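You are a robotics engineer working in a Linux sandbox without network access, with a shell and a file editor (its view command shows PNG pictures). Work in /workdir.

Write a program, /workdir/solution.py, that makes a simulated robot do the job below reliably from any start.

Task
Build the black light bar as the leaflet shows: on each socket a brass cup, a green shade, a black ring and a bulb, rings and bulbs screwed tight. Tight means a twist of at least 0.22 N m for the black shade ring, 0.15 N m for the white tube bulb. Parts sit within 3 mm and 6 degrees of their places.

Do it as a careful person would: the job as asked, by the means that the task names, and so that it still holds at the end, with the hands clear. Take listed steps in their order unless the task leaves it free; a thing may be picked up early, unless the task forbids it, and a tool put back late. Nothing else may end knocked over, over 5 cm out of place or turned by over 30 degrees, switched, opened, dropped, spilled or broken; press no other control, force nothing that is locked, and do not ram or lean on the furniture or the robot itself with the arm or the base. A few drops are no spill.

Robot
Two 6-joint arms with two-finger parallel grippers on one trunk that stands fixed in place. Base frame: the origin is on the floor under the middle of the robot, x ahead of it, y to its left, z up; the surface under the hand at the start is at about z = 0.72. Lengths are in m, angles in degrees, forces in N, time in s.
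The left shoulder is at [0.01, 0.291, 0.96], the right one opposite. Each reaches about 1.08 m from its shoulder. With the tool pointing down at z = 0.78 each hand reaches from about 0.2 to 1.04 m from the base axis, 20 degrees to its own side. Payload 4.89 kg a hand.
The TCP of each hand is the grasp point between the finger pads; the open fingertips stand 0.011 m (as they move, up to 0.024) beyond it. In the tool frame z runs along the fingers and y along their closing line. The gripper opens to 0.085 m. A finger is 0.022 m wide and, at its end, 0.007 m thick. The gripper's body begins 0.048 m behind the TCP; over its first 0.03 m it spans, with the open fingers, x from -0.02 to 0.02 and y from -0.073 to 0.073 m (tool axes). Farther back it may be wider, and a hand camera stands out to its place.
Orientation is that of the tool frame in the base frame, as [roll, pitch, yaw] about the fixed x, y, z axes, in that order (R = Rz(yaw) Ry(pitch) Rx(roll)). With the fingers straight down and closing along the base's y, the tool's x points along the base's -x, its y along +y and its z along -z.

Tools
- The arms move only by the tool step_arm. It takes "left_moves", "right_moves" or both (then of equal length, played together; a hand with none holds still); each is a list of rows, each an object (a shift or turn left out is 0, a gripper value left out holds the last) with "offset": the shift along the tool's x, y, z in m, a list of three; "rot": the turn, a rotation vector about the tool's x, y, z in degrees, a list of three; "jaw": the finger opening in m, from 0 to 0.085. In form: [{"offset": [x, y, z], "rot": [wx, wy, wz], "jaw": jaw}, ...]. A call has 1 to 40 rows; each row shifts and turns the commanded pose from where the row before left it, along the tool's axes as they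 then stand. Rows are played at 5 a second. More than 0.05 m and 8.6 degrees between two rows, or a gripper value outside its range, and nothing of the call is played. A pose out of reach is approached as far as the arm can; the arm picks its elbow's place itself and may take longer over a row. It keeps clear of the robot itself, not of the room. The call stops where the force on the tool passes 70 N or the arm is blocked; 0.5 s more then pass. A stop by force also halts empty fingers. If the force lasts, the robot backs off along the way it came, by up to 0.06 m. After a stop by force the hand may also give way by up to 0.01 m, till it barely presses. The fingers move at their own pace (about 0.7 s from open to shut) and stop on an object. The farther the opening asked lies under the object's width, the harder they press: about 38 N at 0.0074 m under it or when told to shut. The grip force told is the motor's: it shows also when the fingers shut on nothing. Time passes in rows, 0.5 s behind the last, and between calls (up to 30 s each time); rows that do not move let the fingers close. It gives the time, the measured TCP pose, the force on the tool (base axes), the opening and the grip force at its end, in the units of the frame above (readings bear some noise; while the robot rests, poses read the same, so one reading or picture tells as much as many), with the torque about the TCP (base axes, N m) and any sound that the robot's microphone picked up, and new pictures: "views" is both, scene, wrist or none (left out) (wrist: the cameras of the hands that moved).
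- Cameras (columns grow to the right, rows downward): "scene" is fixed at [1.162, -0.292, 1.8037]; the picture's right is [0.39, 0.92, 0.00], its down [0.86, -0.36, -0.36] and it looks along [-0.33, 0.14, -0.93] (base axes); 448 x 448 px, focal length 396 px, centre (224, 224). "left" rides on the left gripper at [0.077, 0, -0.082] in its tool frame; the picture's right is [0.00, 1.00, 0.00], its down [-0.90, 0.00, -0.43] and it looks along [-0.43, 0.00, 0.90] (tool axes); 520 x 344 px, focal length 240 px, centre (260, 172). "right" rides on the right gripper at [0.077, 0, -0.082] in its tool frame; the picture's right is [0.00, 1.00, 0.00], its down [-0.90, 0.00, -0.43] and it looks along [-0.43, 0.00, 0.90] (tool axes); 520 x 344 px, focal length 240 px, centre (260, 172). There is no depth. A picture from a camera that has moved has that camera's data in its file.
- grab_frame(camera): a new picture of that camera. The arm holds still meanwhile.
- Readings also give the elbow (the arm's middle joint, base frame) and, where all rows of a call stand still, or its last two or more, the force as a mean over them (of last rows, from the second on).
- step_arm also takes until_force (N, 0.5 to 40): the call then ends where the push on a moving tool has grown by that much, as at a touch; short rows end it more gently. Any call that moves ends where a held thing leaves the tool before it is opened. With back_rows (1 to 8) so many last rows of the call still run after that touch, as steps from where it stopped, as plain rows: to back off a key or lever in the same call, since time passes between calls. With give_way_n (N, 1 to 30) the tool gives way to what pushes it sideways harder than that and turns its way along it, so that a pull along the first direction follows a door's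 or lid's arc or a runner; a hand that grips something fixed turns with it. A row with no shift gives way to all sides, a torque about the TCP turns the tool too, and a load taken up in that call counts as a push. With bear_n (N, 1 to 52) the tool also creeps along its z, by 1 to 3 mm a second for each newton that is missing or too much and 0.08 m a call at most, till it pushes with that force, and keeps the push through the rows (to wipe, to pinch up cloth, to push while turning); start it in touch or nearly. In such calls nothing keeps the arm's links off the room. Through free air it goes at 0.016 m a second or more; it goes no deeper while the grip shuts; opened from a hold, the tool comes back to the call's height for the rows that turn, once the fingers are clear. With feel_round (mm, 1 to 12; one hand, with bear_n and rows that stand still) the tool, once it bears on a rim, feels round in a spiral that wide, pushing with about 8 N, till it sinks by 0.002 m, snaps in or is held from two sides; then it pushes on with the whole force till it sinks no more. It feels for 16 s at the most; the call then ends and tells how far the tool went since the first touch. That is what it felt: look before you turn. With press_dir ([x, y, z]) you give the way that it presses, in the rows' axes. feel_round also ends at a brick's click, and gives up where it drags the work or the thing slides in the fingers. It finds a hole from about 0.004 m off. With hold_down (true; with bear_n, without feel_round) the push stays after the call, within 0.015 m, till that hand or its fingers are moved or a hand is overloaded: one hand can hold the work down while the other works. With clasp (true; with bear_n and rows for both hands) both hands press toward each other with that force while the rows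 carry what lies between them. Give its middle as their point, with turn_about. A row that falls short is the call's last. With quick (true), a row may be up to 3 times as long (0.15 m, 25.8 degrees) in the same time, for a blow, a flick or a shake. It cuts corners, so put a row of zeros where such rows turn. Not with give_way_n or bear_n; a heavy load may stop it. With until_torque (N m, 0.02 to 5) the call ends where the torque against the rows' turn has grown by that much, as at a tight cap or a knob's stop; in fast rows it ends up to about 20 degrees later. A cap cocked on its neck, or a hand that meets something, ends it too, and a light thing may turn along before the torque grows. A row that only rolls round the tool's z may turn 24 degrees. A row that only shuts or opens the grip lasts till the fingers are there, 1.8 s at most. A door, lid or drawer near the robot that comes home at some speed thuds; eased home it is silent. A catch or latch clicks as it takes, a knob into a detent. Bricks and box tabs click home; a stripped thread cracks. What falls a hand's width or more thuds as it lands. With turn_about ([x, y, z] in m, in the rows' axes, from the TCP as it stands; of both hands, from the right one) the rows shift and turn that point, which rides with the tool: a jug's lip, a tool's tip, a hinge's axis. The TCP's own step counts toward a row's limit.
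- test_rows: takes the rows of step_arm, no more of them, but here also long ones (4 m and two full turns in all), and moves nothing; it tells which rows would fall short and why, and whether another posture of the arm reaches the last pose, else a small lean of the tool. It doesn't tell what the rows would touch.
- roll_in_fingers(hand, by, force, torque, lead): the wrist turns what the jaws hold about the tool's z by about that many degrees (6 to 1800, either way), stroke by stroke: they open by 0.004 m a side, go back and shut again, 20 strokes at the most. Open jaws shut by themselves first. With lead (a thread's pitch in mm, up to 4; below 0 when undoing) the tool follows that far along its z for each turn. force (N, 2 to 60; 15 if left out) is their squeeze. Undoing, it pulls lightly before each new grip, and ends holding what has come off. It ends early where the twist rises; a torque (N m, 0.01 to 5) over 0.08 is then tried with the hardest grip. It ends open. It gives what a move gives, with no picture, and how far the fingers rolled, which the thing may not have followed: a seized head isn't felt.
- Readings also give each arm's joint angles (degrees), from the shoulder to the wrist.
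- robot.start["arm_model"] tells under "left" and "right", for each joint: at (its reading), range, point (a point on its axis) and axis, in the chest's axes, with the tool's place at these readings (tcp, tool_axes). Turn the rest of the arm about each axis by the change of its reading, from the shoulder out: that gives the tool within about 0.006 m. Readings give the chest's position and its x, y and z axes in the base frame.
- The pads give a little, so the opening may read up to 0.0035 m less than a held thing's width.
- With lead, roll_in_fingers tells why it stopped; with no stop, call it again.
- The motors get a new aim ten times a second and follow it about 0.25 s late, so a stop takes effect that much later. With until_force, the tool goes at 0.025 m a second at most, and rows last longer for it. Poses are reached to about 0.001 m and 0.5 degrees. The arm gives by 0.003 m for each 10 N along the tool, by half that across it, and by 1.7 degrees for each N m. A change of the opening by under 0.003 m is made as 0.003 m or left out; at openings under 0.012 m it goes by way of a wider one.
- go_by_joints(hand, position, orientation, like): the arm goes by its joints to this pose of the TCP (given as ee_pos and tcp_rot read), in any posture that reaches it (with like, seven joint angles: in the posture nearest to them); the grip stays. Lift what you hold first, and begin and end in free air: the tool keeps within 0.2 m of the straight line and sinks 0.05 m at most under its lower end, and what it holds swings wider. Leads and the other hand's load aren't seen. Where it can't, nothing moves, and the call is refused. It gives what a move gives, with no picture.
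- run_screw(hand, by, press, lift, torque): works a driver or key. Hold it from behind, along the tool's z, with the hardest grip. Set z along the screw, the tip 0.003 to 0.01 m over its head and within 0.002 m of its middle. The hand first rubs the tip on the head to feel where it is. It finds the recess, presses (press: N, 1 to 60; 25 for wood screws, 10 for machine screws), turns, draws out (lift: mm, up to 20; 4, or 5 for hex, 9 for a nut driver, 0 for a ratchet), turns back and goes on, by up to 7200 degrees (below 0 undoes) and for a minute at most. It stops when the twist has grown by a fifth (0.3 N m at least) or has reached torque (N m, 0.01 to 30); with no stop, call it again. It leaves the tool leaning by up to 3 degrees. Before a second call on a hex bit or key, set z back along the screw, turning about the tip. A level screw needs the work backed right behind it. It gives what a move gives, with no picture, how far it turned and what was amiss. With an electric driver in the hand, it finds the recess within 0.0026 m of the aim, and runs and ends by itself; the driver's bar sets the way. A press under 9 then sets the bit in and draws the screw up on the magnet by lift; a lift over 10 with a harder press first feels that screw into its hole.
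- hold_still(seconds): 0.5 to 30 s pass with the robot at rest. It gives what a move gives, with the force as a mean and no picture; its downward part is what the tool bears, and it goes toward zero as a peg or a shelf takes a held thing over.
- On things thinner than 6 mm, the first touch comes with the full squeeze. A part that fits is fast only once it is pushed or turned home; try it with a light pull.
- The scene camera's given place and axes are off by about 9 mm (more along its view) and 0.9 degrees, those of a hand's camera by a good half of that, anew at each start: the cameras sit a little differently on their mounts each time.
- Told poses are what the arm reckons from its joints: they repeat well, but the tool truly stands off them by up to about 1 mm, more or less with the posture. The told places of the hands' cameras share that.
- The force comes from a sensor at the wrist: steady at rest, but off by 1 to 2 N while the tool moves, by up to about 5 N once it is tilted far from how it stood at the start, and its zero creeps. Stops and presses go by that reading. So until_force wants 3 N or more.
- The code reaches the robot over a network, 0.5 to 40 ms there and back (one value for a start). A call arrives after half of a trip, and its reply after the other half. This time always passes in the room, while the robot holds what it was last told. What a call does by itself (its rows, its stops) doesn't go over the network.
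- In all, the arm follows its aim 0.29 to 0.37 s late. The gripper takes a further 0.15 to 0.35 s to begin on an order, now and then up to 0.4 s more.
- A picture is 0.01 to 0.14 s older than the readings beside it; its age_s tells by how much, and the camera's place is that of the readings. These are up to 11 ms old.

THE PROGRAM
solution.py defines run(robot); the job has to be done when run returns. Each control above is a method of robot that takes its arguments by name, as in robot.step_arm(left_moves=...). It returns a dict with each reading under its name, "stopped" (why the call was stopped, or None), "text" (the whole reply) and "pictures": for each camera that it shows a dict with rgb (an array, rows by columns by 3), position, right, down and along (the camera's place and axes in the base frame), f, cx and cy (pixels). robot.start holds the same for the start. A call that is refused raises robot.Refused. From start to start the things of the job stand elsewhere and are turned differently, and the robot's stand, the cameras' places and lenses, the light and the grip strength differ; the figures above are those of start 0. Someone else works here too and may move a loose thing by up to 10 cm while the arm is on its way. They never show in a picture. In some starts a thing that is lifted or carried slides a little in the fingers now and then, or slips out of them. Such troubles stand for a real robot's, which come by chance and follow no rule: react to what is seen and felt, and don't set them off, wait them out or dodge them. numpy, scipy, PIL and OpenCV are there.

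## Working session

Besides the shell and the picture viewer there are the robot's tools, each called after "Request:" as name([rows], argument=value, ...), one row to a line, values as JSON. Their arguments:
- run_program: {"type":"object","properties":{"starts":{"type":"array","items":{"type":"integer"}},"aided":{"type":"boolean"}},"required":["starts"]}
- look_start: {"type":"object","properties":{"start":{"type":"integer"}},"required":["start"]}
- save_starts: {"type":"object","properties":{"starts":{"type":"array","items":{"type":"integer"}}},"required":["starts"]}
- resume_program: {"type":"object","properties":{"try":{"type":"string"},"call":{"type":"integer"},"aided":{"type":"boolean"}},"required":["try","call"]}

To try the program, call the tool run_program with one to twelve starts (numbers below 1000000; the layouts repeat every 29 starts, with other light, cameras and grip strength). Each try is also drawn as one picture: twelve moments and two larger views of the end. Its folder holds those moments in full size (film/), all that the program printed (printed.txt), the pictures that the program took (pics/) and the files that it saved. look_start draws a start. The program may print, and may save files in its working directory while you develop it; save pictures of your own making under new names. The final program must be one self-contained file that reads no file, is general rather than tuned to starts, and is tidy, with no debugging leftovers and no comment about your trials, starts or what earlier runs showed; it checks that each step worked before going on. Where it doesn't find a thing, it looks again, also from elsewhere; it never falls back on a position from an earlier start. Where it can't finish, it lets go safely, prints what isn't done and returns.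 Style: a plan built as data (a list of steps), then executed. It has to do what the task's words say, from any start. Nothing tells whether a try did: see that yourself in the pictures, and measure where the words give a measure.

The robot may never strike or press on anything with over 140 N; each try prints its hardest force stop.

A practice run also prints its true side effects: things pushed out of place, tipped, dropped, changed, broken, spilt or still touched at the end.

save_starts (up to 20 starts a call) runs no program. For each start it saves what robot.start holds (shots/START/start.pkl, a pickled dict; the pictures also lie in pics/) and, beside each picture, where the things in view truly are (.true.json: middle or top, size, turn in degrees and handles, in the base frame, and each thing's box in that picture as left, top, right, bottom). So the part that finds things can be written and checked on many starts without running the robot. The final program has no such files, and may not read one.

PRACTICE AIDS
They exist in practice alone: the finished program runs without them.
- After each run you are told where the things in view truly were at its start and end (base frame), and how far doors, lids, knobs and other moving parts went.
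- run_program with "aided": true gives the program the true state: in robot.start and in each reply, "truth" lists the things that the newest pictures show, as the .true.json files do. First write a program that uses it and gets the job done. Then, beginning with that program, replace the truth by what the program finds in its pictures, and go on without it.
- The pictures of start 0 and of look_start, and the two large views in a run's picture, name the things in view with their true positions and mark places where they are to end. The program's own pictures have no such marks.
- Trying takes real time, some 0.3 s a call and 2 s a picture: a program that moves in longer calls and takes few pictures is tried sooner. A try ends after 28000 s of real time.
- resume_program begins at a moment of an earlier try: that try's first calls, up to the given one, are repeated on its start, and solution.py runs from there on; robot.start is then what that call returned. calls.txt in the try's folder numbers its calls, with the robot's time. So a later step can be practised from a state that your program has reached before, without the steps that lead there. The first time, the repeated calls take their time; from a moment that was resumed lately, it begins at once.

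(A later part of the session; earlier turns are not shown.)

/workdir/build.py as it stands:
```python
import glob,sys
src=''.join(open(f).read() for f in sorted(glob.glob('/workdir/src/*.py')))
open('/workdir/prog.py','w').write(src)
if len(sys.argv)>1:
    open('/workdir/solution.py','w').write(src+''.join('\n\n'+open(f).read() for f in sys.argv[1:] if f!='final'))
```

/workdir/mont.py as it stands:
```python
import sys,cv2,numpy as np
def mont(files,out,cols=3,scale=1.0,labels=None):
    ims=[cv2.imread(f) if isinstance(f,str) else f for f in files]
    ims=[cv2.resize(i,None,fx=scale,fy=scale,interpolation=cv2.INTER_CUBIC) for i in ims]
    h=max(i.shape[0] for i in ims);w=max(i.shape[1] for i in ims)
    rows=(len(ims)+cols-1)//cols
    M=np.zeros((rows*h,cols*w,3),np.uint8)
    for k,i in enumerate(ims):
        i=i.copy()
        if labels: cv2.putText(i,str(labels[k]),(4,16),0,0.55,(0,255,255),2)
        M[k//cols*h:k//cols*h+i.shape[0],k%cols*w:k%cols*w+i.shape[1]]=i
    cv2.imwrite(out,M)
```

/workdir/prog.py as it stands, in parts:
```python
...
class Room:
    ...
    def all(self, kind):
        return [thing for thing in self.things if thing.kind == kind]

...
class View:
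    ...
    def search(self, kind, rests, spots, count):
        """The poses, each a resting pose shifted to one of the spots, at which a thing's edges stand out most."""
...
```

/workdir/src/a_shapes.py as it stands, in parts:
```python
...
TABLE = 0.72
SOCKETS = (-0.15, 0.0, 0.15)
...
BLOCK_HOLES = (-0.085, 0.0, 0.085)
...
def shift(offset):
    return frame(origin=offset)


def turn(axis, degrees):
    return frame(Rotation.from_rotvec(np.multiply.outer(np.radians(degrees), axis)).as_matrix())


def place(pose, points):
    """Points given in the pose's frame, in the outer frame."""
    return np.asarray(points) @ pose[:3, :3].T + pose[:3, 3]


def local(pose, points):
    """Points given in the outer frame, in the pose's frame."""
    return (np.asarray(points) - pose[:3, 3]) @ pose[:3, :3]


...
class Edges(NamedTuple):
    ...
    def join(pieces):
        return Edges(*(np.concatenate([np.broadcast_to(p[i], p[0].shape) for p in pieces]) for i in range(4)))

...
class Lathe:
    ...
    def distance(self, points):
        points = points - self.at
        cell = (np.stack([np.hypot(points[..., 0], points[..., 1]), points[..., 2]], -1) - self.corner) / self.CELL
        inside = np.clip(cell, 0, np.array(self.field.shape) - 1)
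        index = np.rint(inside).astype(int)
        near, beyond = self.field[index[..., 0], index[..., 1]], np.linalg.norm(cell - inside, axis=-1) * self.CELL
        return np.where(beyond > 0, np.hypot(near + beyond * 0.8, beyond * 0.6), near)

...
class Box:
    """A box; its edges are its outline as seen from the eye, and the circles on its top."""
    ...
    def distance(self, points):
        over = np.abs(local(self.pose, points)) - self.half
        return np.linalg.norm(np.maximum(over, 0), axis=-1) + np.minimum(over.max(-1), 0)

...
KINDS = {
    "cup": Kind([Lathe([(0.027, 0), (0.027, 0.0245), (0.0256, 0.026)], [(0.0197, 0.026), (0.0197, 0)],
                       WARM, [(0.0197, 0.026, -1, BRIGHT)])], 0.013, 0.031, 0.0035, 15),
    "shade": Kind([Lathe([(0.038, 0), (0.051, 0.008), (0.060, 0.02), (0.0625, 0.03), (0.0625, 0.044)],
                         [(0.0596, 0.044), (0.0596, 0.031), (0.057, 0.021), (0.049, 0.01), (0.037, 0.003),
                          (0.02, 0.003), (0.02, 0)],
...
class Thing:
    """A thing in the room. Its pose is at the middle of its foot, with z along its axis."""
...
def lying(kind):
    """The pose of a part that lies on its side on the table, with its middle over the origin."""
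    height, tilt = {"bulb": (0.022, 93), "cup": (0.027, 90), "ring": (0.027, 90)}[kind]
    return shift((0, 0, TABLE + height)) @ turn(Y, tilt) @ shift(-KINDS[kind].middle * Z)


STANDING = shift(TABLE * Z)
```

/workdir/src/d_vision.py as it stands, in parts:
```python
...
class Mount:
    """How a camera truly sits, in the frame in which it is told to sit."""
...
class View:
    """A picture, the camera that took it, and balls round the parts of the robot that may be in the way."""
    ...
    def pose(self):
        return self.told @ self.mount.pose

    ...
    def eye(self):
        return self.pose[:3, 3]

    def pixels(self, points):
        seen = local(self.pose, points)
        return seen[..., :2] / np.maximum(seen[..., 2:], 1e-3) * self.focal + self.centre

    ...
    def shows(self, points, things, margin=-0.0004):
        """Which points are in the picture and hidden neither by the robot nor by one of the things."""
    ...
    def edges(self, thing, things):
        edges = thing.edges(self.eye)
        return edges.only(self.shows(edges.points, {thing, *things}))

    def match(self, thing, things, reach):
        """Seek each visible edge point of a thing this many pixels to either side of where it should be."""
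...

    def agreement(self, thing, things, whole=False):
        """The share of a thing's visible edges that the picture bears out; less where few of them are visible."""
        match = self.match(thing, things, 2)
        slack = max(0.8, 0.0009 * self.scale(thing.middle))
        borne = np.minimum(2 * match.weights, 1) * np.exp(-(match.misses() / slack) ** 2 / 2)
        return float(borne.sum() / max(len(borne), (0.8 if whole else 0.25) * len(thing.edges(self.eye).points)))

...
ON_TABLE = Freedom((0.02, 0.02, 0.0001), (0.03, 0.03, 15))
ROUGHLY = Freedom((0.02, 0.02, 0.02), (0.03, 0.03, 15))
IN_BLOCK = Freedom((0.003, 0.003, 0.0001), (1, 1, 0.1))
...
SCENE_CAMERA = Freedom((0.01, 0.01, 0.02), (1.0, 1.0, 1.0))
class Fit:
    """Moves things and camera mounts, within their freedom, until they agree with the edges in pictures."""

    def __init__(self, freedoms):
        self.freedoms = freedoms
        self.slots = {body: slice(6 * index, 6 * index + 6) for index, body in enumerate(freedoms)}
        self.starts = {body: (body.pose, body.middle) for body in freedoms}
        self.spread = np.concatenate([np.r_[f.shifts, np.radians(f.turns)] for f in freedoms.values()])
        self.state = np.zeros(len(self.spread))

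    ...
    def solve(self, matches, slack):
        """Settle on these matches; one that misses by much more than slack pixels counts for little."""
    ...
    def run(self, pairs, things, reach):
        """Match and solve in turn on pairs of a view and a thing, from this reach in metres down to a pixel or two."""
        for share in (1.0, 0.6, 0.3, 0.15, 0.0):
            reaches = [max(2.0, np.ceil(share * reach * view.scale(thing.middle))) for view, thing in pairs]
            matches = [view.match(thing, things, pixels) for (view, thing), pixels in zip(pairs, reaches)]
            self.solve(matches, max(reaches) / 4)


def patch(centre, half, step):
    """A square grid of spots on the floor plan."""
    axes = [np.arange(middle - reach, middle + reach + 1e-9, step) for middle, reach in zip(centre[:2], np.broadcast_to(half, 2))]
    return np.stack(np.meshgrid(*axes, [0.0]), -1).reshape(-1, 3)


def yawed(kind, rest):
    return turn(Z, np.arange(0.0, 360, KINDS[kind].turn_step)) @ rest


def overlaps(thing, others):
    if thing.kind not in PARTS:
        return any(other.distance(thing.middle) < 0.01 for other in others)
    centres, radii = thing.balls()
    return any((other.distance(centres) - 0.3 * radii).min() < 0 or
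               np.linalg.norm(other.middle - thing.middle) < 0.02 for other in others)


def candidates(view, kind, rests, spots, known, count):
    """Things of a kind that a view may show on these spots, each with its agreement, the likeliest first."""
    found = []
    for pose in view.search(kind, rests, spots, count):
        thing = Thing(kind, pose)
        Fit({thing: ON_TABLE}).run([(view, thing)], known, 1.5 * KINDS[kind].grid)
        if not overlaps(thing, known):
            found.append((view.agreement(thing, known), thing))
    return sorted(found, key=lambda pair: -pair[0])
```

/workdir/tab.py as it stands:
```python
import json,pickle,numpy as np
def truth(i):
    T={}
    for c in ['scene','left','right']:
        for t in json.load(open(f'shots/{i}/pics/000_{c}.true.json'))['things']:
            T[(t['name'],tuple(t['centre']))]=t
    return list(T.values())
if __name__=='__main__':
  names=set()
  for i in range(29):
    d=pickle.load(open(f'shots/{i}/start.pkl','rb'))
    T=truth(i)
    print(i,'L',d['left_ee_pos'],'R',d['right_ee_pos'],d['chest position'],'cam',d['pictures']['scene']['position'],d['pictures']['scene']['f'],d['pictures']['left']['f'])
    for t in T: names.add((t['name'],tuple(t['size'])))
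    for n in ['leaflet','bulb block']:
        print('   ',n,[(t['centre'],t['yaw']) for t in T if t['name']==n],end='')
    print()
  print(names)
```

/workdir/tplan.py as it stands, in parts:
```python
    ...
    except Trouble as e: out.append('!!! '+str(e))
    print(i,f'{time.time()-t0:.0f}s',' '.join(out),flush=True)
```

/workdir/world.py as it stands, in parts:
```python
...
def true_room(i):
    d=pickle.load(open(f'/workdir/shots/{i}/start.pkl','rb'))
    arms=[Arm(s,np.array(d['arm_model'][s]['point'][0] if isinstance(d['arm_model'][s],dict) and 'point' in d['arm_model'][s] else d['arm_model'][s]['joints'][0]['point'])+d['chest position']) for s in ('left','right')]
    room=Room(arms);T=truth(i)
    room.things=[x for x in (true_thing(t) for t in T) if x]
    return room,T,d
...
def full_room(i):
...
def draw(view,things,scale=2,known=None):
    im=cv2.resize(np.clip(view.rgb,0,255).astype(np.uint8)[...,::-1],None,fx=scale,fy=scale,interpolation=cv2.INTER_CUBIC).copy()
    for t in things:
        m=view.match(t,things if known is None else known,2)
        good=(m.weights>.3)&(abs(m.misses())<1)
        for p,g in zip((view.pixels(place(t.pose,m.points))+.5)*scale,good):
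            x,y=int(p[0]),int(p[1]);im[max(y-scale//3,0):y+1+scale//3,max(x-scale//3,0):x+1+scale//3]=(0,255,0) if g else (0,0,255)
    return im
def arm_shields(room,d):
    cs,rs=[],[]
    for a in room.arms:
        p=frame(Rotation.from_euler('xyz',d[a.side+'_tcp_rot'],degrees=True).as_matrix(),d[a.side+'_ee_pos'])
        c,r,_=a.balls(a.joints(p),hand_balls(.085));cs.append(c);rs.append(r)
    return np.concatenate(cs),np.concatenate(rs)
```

View /workdir/v/a.png

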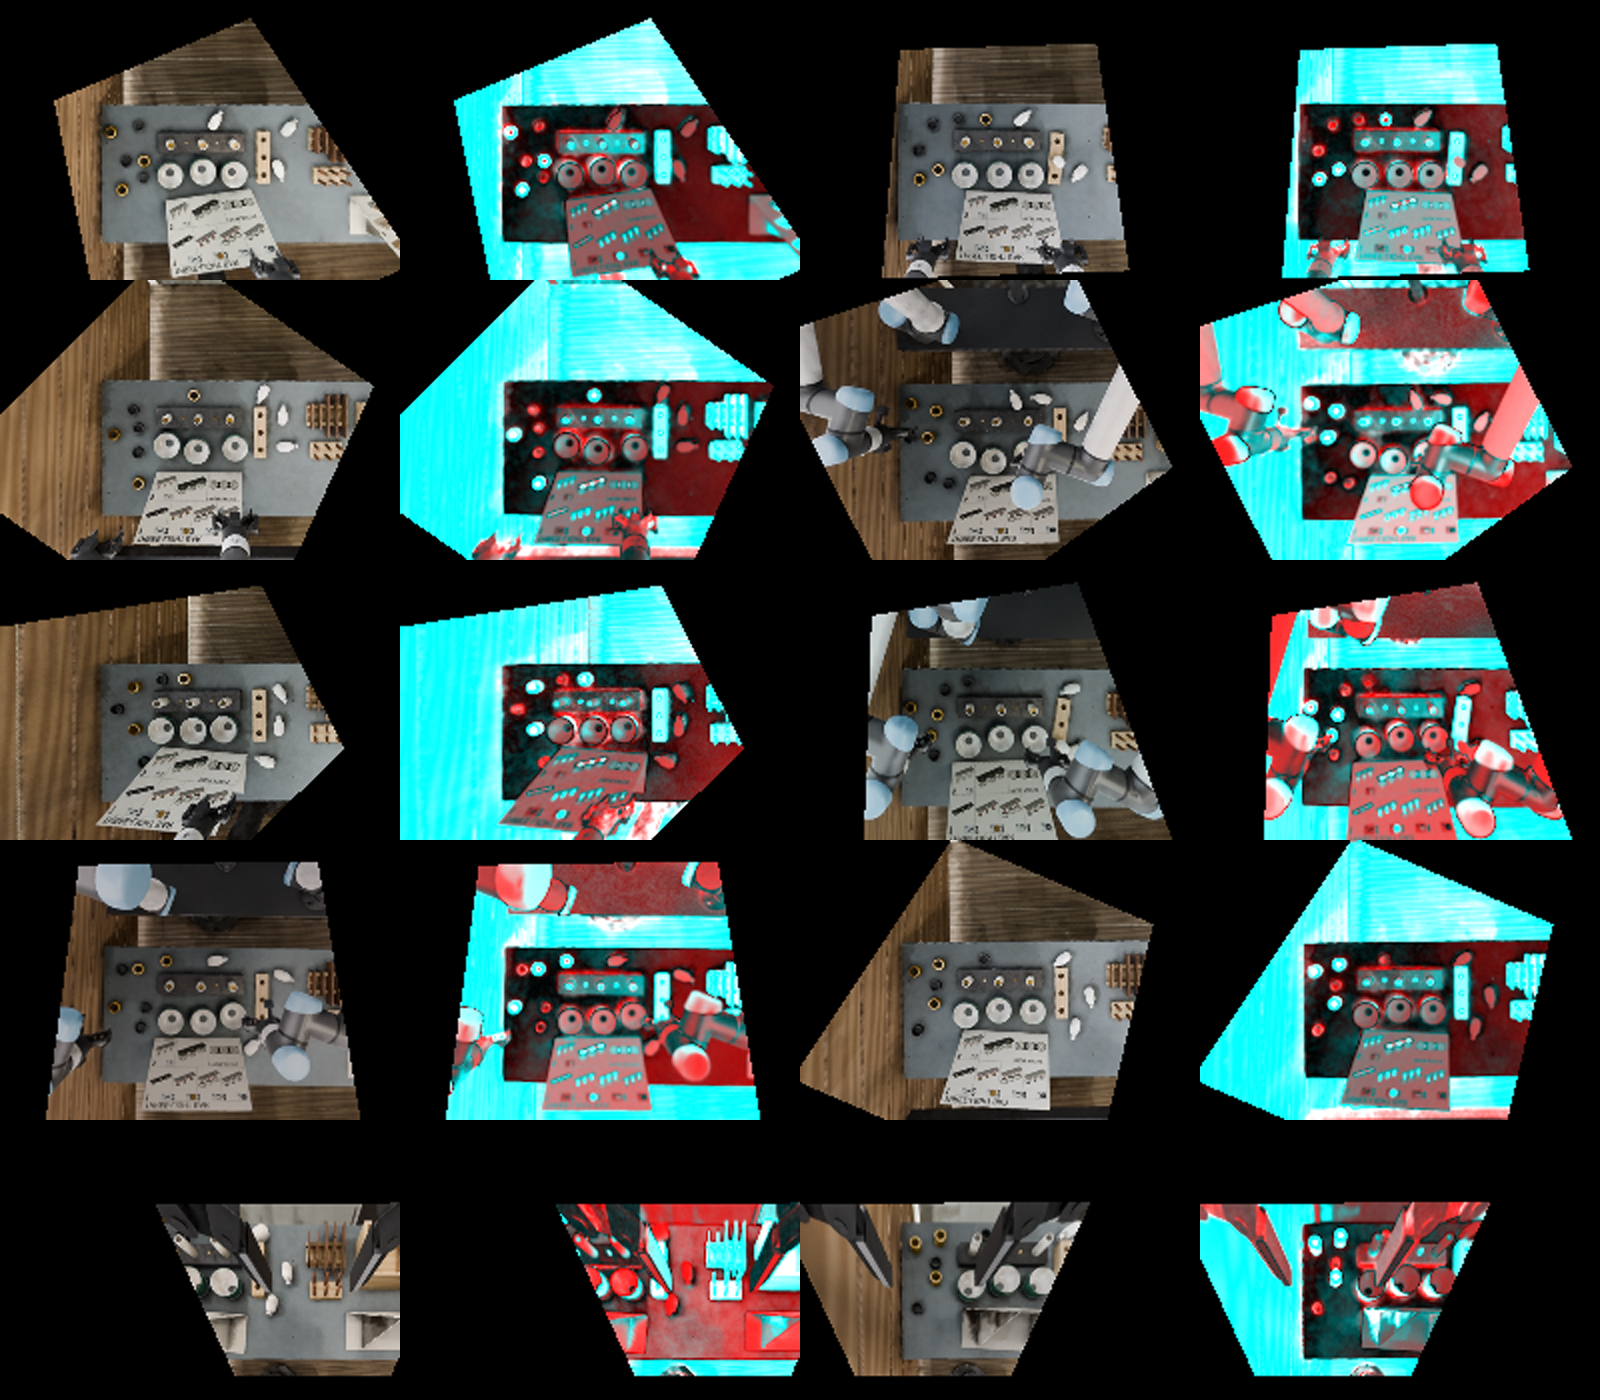

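```bash
cd /workdir && cat > src/f_survey.py <<'EOF'


# ---------------------------------------------------------------- finding the things

LIKELY, SEEN = 0.36, 0.5                    # the agreements from which a thing is worth a closer look, and counts as seen
WORK_AREA = (0.7, 0.0), (0.45, 0.8)         # middle and half size of the floor plan that the arms can reach


def find_bar(view, centre, half):
    """The bar is where three sockets stand in a row. Returns its agreement and the bar as it appears."""
    spots = patch(centre, half, KINDS["socket"].grid)
    sockets = [thing.pose[:3, 3] for _, thing in candidates(view, "socket", [STANDING], spots, [], 14)]
    found = []
    for a, b in combinations(sockets, 2):
        steps = np.linalg.norm(b - a) / (SOCKETS[1] - SOCKETS[0])
        for middle in [(a + b) / 2] if abs(steps - 2) < 0.15 else [a, b] if abs(steps - 1) < 0.08 else []:
            bar = Thing("bar", shift(middle) @ turn(Z, np.degrees(np.arctan2(*(b - a)[1::-1]))))
            Fit({bar: ROUGHLY}).run([(view, bar)], [], 0.006)
            found.append((view.agreement(bar, [], 0.8), bar))
    return max(found, key=lambda pair: pair[0], default=(0.0, None))


def find_more(view, kind, rests, spots, known, count):
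    """Up to count things of a kind that a view shows and that are not known yet, each with its agreement."""
    for thing in known:
        spots = spots[thing.distance(spots + place(rests[0], KINDS[kind].middle * Z)) > 0.008]
    found = candidates(view, kind, rests, spots, known, 2 * count + 4)
    if kind == "bulb":
        for block, hole in product([thing for thing in known if thing.kind == "block"], BLOCK_HOLES):
            bulb = Thing(kind, block.pose @ shift((hole, 0, 0.004)))
            Fit({bulb: IN_BLOCK}).run([(view, bulb)], known, 0.005)
            found.append((view.agreement(bulb, known, 0.6), bulb))
    kept = []
    for agreement, thing in sorted(found, key=lambda pair: -pair[0]):
        if len(kept) < count and not overlaps(thing, [other for _, other in kept]):
            kept.append((agreement, thing))
    return kept


def usual_rests(kind):
    """The poses in which a thing is laid out on the table."""
    if kind in ("block", "leaflet"):
        return yawed(kind, STANDING)
    return yawed(kind, lying(kind)) if kind == "bulb" else [STANDING]


class TableMap:
    """Where the views show bare table, on a grid that runs along and across the bar."""

    STEP = 0.01

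    def __init__(self, views, bar, things):
        self.pose = bar.pose
        self.along, self.across = np.arange(-100, 101) * self.STEP, np.arange(-70, 71) * self.STEP
        self.points = place(self.pose, np.stack(np.meshgrid(self.along, self.across, [0.0], indexing="ij"), -1)[:, :, 0])
        self.seen = self.bare = np.zeros(self.points.shape[:2], bool)
        for view in views:
            seen = view.shows(self.points.reshape(-1, 3), things, 0.008).reshape(self.seen.shape)
            colour = np.log(view.sample(cv2.GaussianBlur(view.rgb, (0, 0), 1.0), view.pixels(self.points)) + 8)
            sample = seen & (self.bare if self.bare.any() else bar.distance(self.points) < 0.12)
            if sample.sum() > 100:
                colour -= np.median(colour[sample], axis=0)
                light = colour.mean(-1)
                tint = np.linalg.norm(colour - light[..., None], axis=-1)
                self.seen, self.bare = self.seen | seen, self.bare | (seen & (tint < 0.11) & (np.abs(light) < 0.8))
        near = np.abs(self.along) < 0.45
        self.sides = [self.edge(self.across, self.seen[near].sum(0), self.bare[near].sum(0), way, 0.3) for way in (-1, 1)]
        self.within = (self.across > self.sides[0][0] + 0.025) & (self.across < self.sides[1][0] - 0.025)
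        self.ends = [self.edge(self.along, self.seen[:, self.within].sum(1), self.bare[:, self.within].sum(1), way, 0.15)
                     for way in (-1, 1)]

    def edge(self, places, seen, bare, way, share):
        """How far the table goes one way, and whether it was seen to end there."""
        order = np.flatnonzero(places * way > 0)[::way]
        order = order[seen[order] >= 15]
        beyond = bare[order] < share * seen[order]
        for index in range(len(order) - 2):
            if beyond[index:index + 8].all():
                return places[order[index]] - way * self.STEP / 2, True
        return places[order[-1]], False

    def spots(self, step, inset):
        """Spots on the floor plan that lie this far inside the table's edges."""
        low, high = np.array([(end[0], side[0]) for end, side in zip(self.ends, self.sides)])
        return place(self.pose, patch((low + high) / 2, (high - low) / 2 - inset, step)) * (1, 1, 0)

    def bounds(self, things):
        """Places to keep out of: a wall where the table ends, and whatever else stands on it beyond the job."""
        def beyond(way, start, height):
            return Box((0.5, 2.0, height), self.pose @ shift((way * (start + 0.5), 0, 0)))

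        boxes = []
        unknown = (self.seen & ~self.bare)[:, self.within].sum(1) >= 5
        unknown |= self.seen[:, self.within].mean(1) < 0.3
        for way, (end, ends) in zip((-1, 1), self.ends):
            job = max(way * local(self.pose, thing.middle)[0] + min(KINDS[thing.kind].size, 0.06) for thing in things)
            clear = min(way * self.along[unknown & (way * self.along > job)], default=1.0) - 0.015
            if ends:
                boxes.append(beyond(way, way * end + 0.033, 2.0))
            if not ends or clear < way * end - 0.06:
                boxes += [beyond(way, clear, 0.1), beyond(way, clear + 0.17, 0.3)]
        return boxes
EOF
python3 - <<'EOF'
s=open('/workdir/src/d_vision.py').read()
s=s.replace("def agreement(self, thing, things, whole=False):","def agreement(self, thing, things, least=0.25):").replace("(0.8 if whole else 0.25) *","least *")
s=s.replace("bears out; less where few of them are visible.","bears out; lower where less than the least share shows.")
s=s.replace("found.append((view.agreement(thing, known), thing))","found.append((view.agreement(thing, known, 0.6), thing))")
open('/workdir/src/d_vision.py','w').write(s)
EOF
cat > t2.py <<'EOF'
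from world import *
import sys,time
for i in map(int,sys.argv[1:]):
    room=full_room(i);d=pickle.load(open(f'shots/{i}/start.pkl','rb'))
    v=View(d['pictures']['scene'],Mount(np.eye(4)),arm_shields(room,d));t0=time.time()
    a,bar=find_bar(v,*WORK_AREA)
    m=v.match(bar,[],2);bar.pose=shift((TABLE-bar.pose[2,3])*Z)@bar.pose;Fit({bar:ON_TABLE,v.mount:SCENE_CAMERA}).solve([m],1)
    err=lambda t:min(np.linalg.norm((t.middle-o.middle)[:2]) for o in room.all(t.kind))*1000
    o=f'{i} bar {a:.2f}({err(bar):.0f})'
    known=[bar]
    for kind,n in (('leaflet',1),('block',1),('shade',3),('bulb',3),('cup',3),('ring',3)):
        g=KINDS[kind].grid
        f=find_more(v,kind,usual_rests(kind),patch(*WORK_AREA,g) if kind=='leaflet' else tm.spots(g,.015),known,n+1)
        o+=f' |{kind[0]} '+' '.join(f'{a*100:.0f}'+(f'({err(t):.0f})' if (err(t)>30)==(k<n) else '') for k,(a,t) in enumerate(f))
        known+=[t for a,t in f[:n]]
        if kind=='leaflet':
            tm=TableMap([v],bar,known);o+=' '+' '.join(f'{e:.2f}{"!" if s else "?"}' for e,s in tm.sides+tm.ends)
    print(o,f'{time.time()-t0:.0f}s',flush=True);cv2.imwrite(f'v/det{i}.png',draw(v,known))
EOF
python3 build.py; export OMP_NUM_THREADS=1; (python3 t2.py $(seq 0 14) > v/p1.txt 2>&1 &  python3 t2.py $(seq 15 28) > v/p2.txt 2>&1; wait); cat v/p1.txt v/p2.txt
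```

```text
0 bar 0.86(18) |l 85 35 -0.51! 0.18! -0.88? 0.48! |b 86 25 |s 77 74 69 36 |b 80 79 69 17 |c 81 77 75 39 |r 87 74 73 53 14s
1 bar 0.87(12) |l 84 49 -0.18! 0.51! -0.49! 0.62? |b 71 33 |s 80 78 77 28 |b 97 75 74 25 |c 89 83 83 46 |r 93 65 58 39 11s
2 bar 0.90(12) |l 96 62 -0.49! 0.18! -0.79? 0.48! |b 89 43 |s 82 78 76 40 |b 87 81 71 30 |c 88 88 82 40 |r 73 72 68 52 12s
3 bar 0.92(15) |l 87 36 -0.70? 0.18! -0.75? 0.48! |b 76 26 |s 83 80 75 12 |b 98 79 70 39 |c 85 81 77 27 |r 88 83 79 47 12s
4 bar 0.87(6) |l 92 41 -0.51! 0.18! -0.65? 0.49! |b 92 27 |s 80 77 76 41 |b 75 75 74 19 |c 88 80 78 32 |r 78 67 66 33 12s
5 bar 0.83(26) |l 78(32) 54 -0.67! 0.18! -1.00? 0.49! |b 86(33) 38 |s 76 75 74(32) 52 |b 84(36) 84(33) 80(33) 48 |c 82 76 76 42 |r 74 67 56(885) 52 18s
6 bar 0.87(5) |l 95 45 -0.49! 0.18! -0.81? 0.48! |b 39(42) 29 |s 82 74 41(283) 38 |b 73 33(228) 29(343) 12 |c 86 79 75 44 |r 73 59 45(919) 45(4) 13s
7 bar 0.89(19) |l 87 44 -0.18! 0.66! -0.49! 0.61? |b 73 38 |s 83 79 75 47 |b 82 76 72 52 |c 86 86 85 39 |r 67 67 65 0 13s
8 bar 0.91(6) |l 93 39 -0.18! 0.51! -0.48! 0.65? |b 95 28 |s 80 77 74 37 |b 82 72 70 41 |c 89 86 85 41 |r 74 57 53 12s
9 bar 0.87(2) |l 77 36 -0.51! 0.18! -0.62! 0.48! |b 85 29 |s 82 78 74 41 |b 77 77 72 43 |c 84 80 79 33 |r 67 64 62 43 13s
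10 bar 0.87(6) |l 91 62 -0.51! 0.18! -0.66? 0.48! |b 91 23 |s 76 75 75 32 |b 83 81 78 15 |c 83 82 81 44 |r 78 75 67 39 13s
11 bar 0.87(29) |l 84(37) 53 -0.18! 0.51! -0.48! 0.64? |b 85(33) 25 |s 79(31) 78(30) 65(33) 21 |b 82 43(412) 37(318) 30 |c 76 65 47 39 |r 78(30) 62 59 0 13s
12 bar 0.83(25) |l 79(32) 37 -0.51! 0.18! -0.74? 0.48! |b 61(30) 27 |s 75 73(31) 73 33 |b 92(35) 77(31) 70 19 |c 83 78 76 21 |r 78 71 70 0 12s
13 bar 0.86(13) |l 92 34 -0.18! 0.51! -0.48! 0.57? |b 89 27 |s 85 83 78 46 |b 81 74 73 32 |c 84 81 80 43 |r 86 85 84 46 11s
14 bar 0.90(4) |l 93 42 -0.18! 0.51! -0.49! 0.70? |b 87 40 |s 83 82 81 40 |b 80 73 72 32 |c 86 85 85 41 |r 78 65 56 17 13s
15 bar 0.84(17) |l 83 52 -0.51! 0.20! -0.56? 0.49! |b 93 34 |s 79 75 69 31 |b 80 75 71 15 |c 83 82 81 45 |r 77 69 69 13s
16 bar 0.80(13) |l 51(609) 46 -0.70? 0.18! -0.61? 0.52! |b 82 28 |s 79 79 71 36 |b 81 80 76 60 |c 82 79 49(119) 31 |r 66 59(359) 51(351) 45 14s
17 bar 0.91(12) |l 86 50 -0.51! 0.18! -0.58? 0.48! |b 77 24 |s 82 82 78 36 |b 91 79 76 34 |c 85 82 80 54 |r 93 92 91 40 13s
18 bar 0.90(14) |l 86 47 -0.51! 0.18! -0.64? 0.48! |b 88 31 |s 83 83 81 36 |b 80 73 73 39 |c 87 86 85 41 |r 81 75 64 56 13s
19 bar 0.80(3) |l 95 45 -0.49! 0.18! -0.64? 0.48! |b 50 33 |s 75 75 73 40 |b 91 22(219) 9(105) 0 |c 88 77 74 38 |r 74 64 63 0 13s
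20 bar 0.84(23) |l 85 48 -0.51! 0.18! -0.87? 0.49! |b 85 38 |s 74 74 72 44 |b 77 75 73 16 |c 82 80 77 43 |r 83 80 69 53 14s
21 bar 0.82(20) |l 85 54 -0.51! 0.18! -0.59? 0.49! |b 84 21 |s 77 75 75 29 |b 77 75 71 28 |c 77 76 75 34 |r 80 69 68 6 12s
22 bar 0.87(23) |l 86(30) 34 -0.51! 0.18! -0.63? 0.49! |b 90 32 |s 78 75 75 37 |b 76 72 72 25 |c 81 80(31) 78 34 |r 81 71 58(901) 57 12s
23 bar 0.84(3) |l 90 40 -0.49! 0.18! -1.00? 0.62? |b 77 34 |s 78 75 72 45 |b 98 80 78 63 |c 74 73 68 45 |r 66(1117) 63 57 56 16s
24 bar 0.79(27) |l 77(32) 48 -0.52! 0.18! -0.66? 0.49! |b 70(31) 29 |s 73(30) 73(31) 69 40 |b 79(33) 77 68(32) 21 |c 82 81 74 39 |r 80 76 75 40 13s
25 bar 0.90(9) |l 95 47 -0.64! 0.18! -0.57? 0.48! |b 94 25 |s 81 79 78 52 |b 72 70 68 33 |c 87 85 78 44 |r 79 67 67 59 12s
26 bar 0.78(15) |l 88 45 -0.49! 0.17! -0.66? 0.49! |b 83 22 |s 70 68 66 45 |b 73 71 68 42 |c 83 77 73 37 |r 68 67 66 38 12s
27 bar 0.87(24) |l 77(35) 57 -0.18! 0.52! -0.49! 1.00? |b 62 33 |s 78 75 46(34) 40 |b 79 78(31) 30(527) 23 |c 85 83 73 39 |r 82 77 75 56 12s
28 bar 0.79(34) |l 82(40) 50 -0.51! 0.18! -0.88? 0.49! |b 75(35) 37 |s 76(37) 74(36) 73(37) 37 |b 82(34) 81(38) 73(34) 9 |c 85(35) 80(36) 79(39) 40 |r 67(35) 63(39) 56(35) 53 14s
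```

```bash
cd /workdir && python3 -c "
from mont import *
mont(['v/det16.png','v/det23.png'],'v/a.png',2,0.8)"
```

```text
(no output)
```

View /workdir/v/a.png

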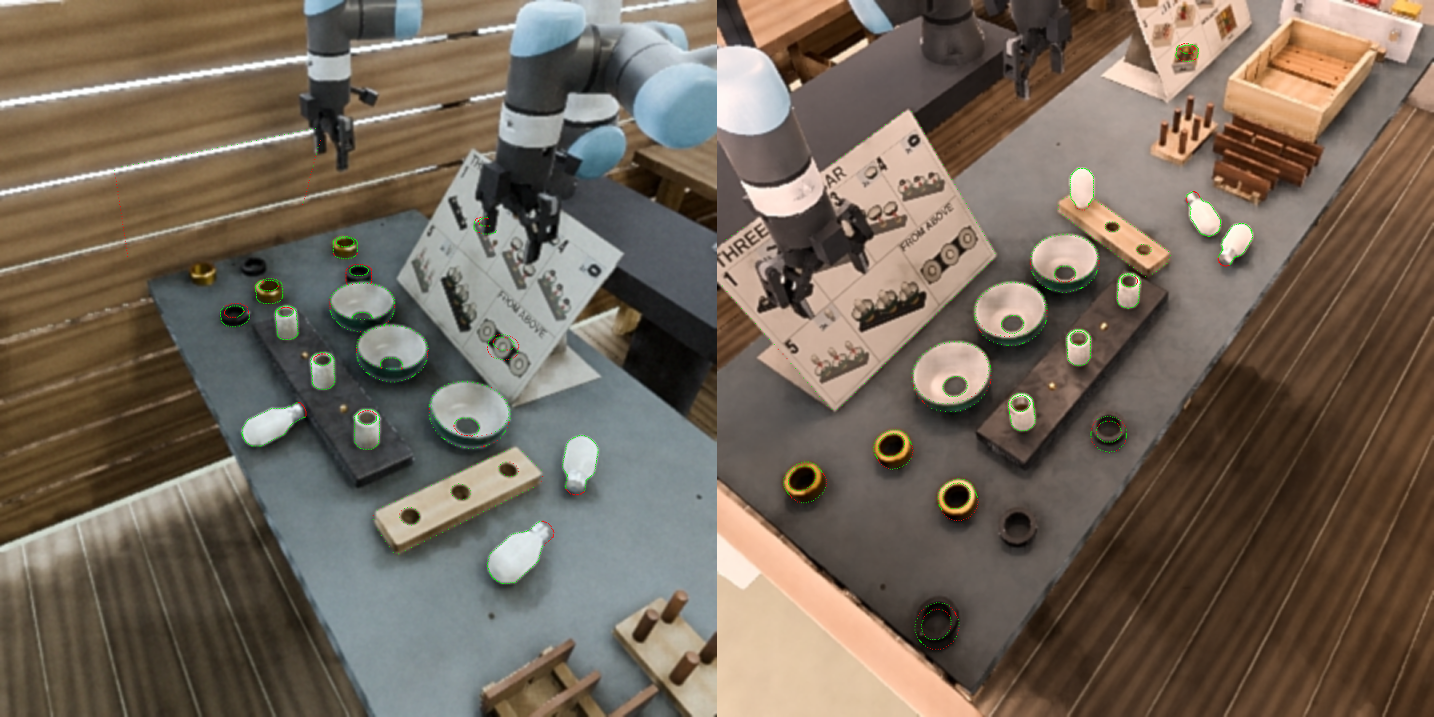

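```bash
cd /workdir && cat > t3.py <<'EOF'
from world import *
i=16
room=full_room(i);d=pickle.load(open(f'shots/{i}/start.pkl','rb'))
v=View(d['pictures']['scene'],Mount(np.eye(4)),arm_shields(room,d))
L=room.all('leaflet')[0];print(L.pose[:3,3],v.agreement(L,[]))
for p in v.search('leaflet',usual_rests('leaflet'),patch(*WORK_AREA,.016),8):
    t=Thing('leaflet',p);a0=v.agreement(t,[]);Fit({t:ON_TABLE}).run([(v,t)],[],.024);print(p[:3,3],np.degrees(np.arctan2(p[1,0],p[0,0])).round(),a0,t.pose[:3,3],v.agreement(t,[],.6))
Fit({L:ON_TABLE}).run([(v,L)],[],.024);print(L.pose[:3,3],v.agreement(L,[]))
cv2.imwrite('v/a.png',draw(v,[L]))
EOF
python3 t3.py
```

```text
[ 0.432 -0.127  0.72 ] 0.2342816923550638
[ 0.442 -0.128  0.72 ] 84.0 0.3817994677869383 [ 0.4457 -0.1279  0.72  ] 0.8570514441743692
[1.066 0.096 0.72 ] 18.0 0.26730900653220907 [1.0714 0.1061 0.72  ] 0.2269467335459051
[ 0.778 -0.656  0.72 ] 0.0 0.18693364250807884 [ 0.7974 -0.6147  0.72  ] 0.4931827752387166
[ 0.618 -0.176  0.72 ] -18.0 0.1607016478844692 [ 0.6314 -0.1778  0.72  ] 0.2910062508193979
[ 0.634 -0.656  0.72 ] 0.0 0.23629834186739004 [ 0.6479 -0.6165  0.72  ] 0.3841242010898708
[ 0.97  -0.656  0.72 ] 0.0 0.052263105464977366 [ 0.9793 -0.6137  0.72  ] 0.4583287894675214
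[ 0.49  -0.656  0.72 ] 0.0 0.20669244529437514 [ 0.5148 -0.6163  0.72  ] 0.36295442018818247
[ 0.986 -0.096  0.72 ] -90.0 0.1696894727384392 [ 0.9892 -0.0978  0.72  ] 0.24043234215679177
[ 0.4457 -0.1279  0.72  ] 0.8570803193782838
```

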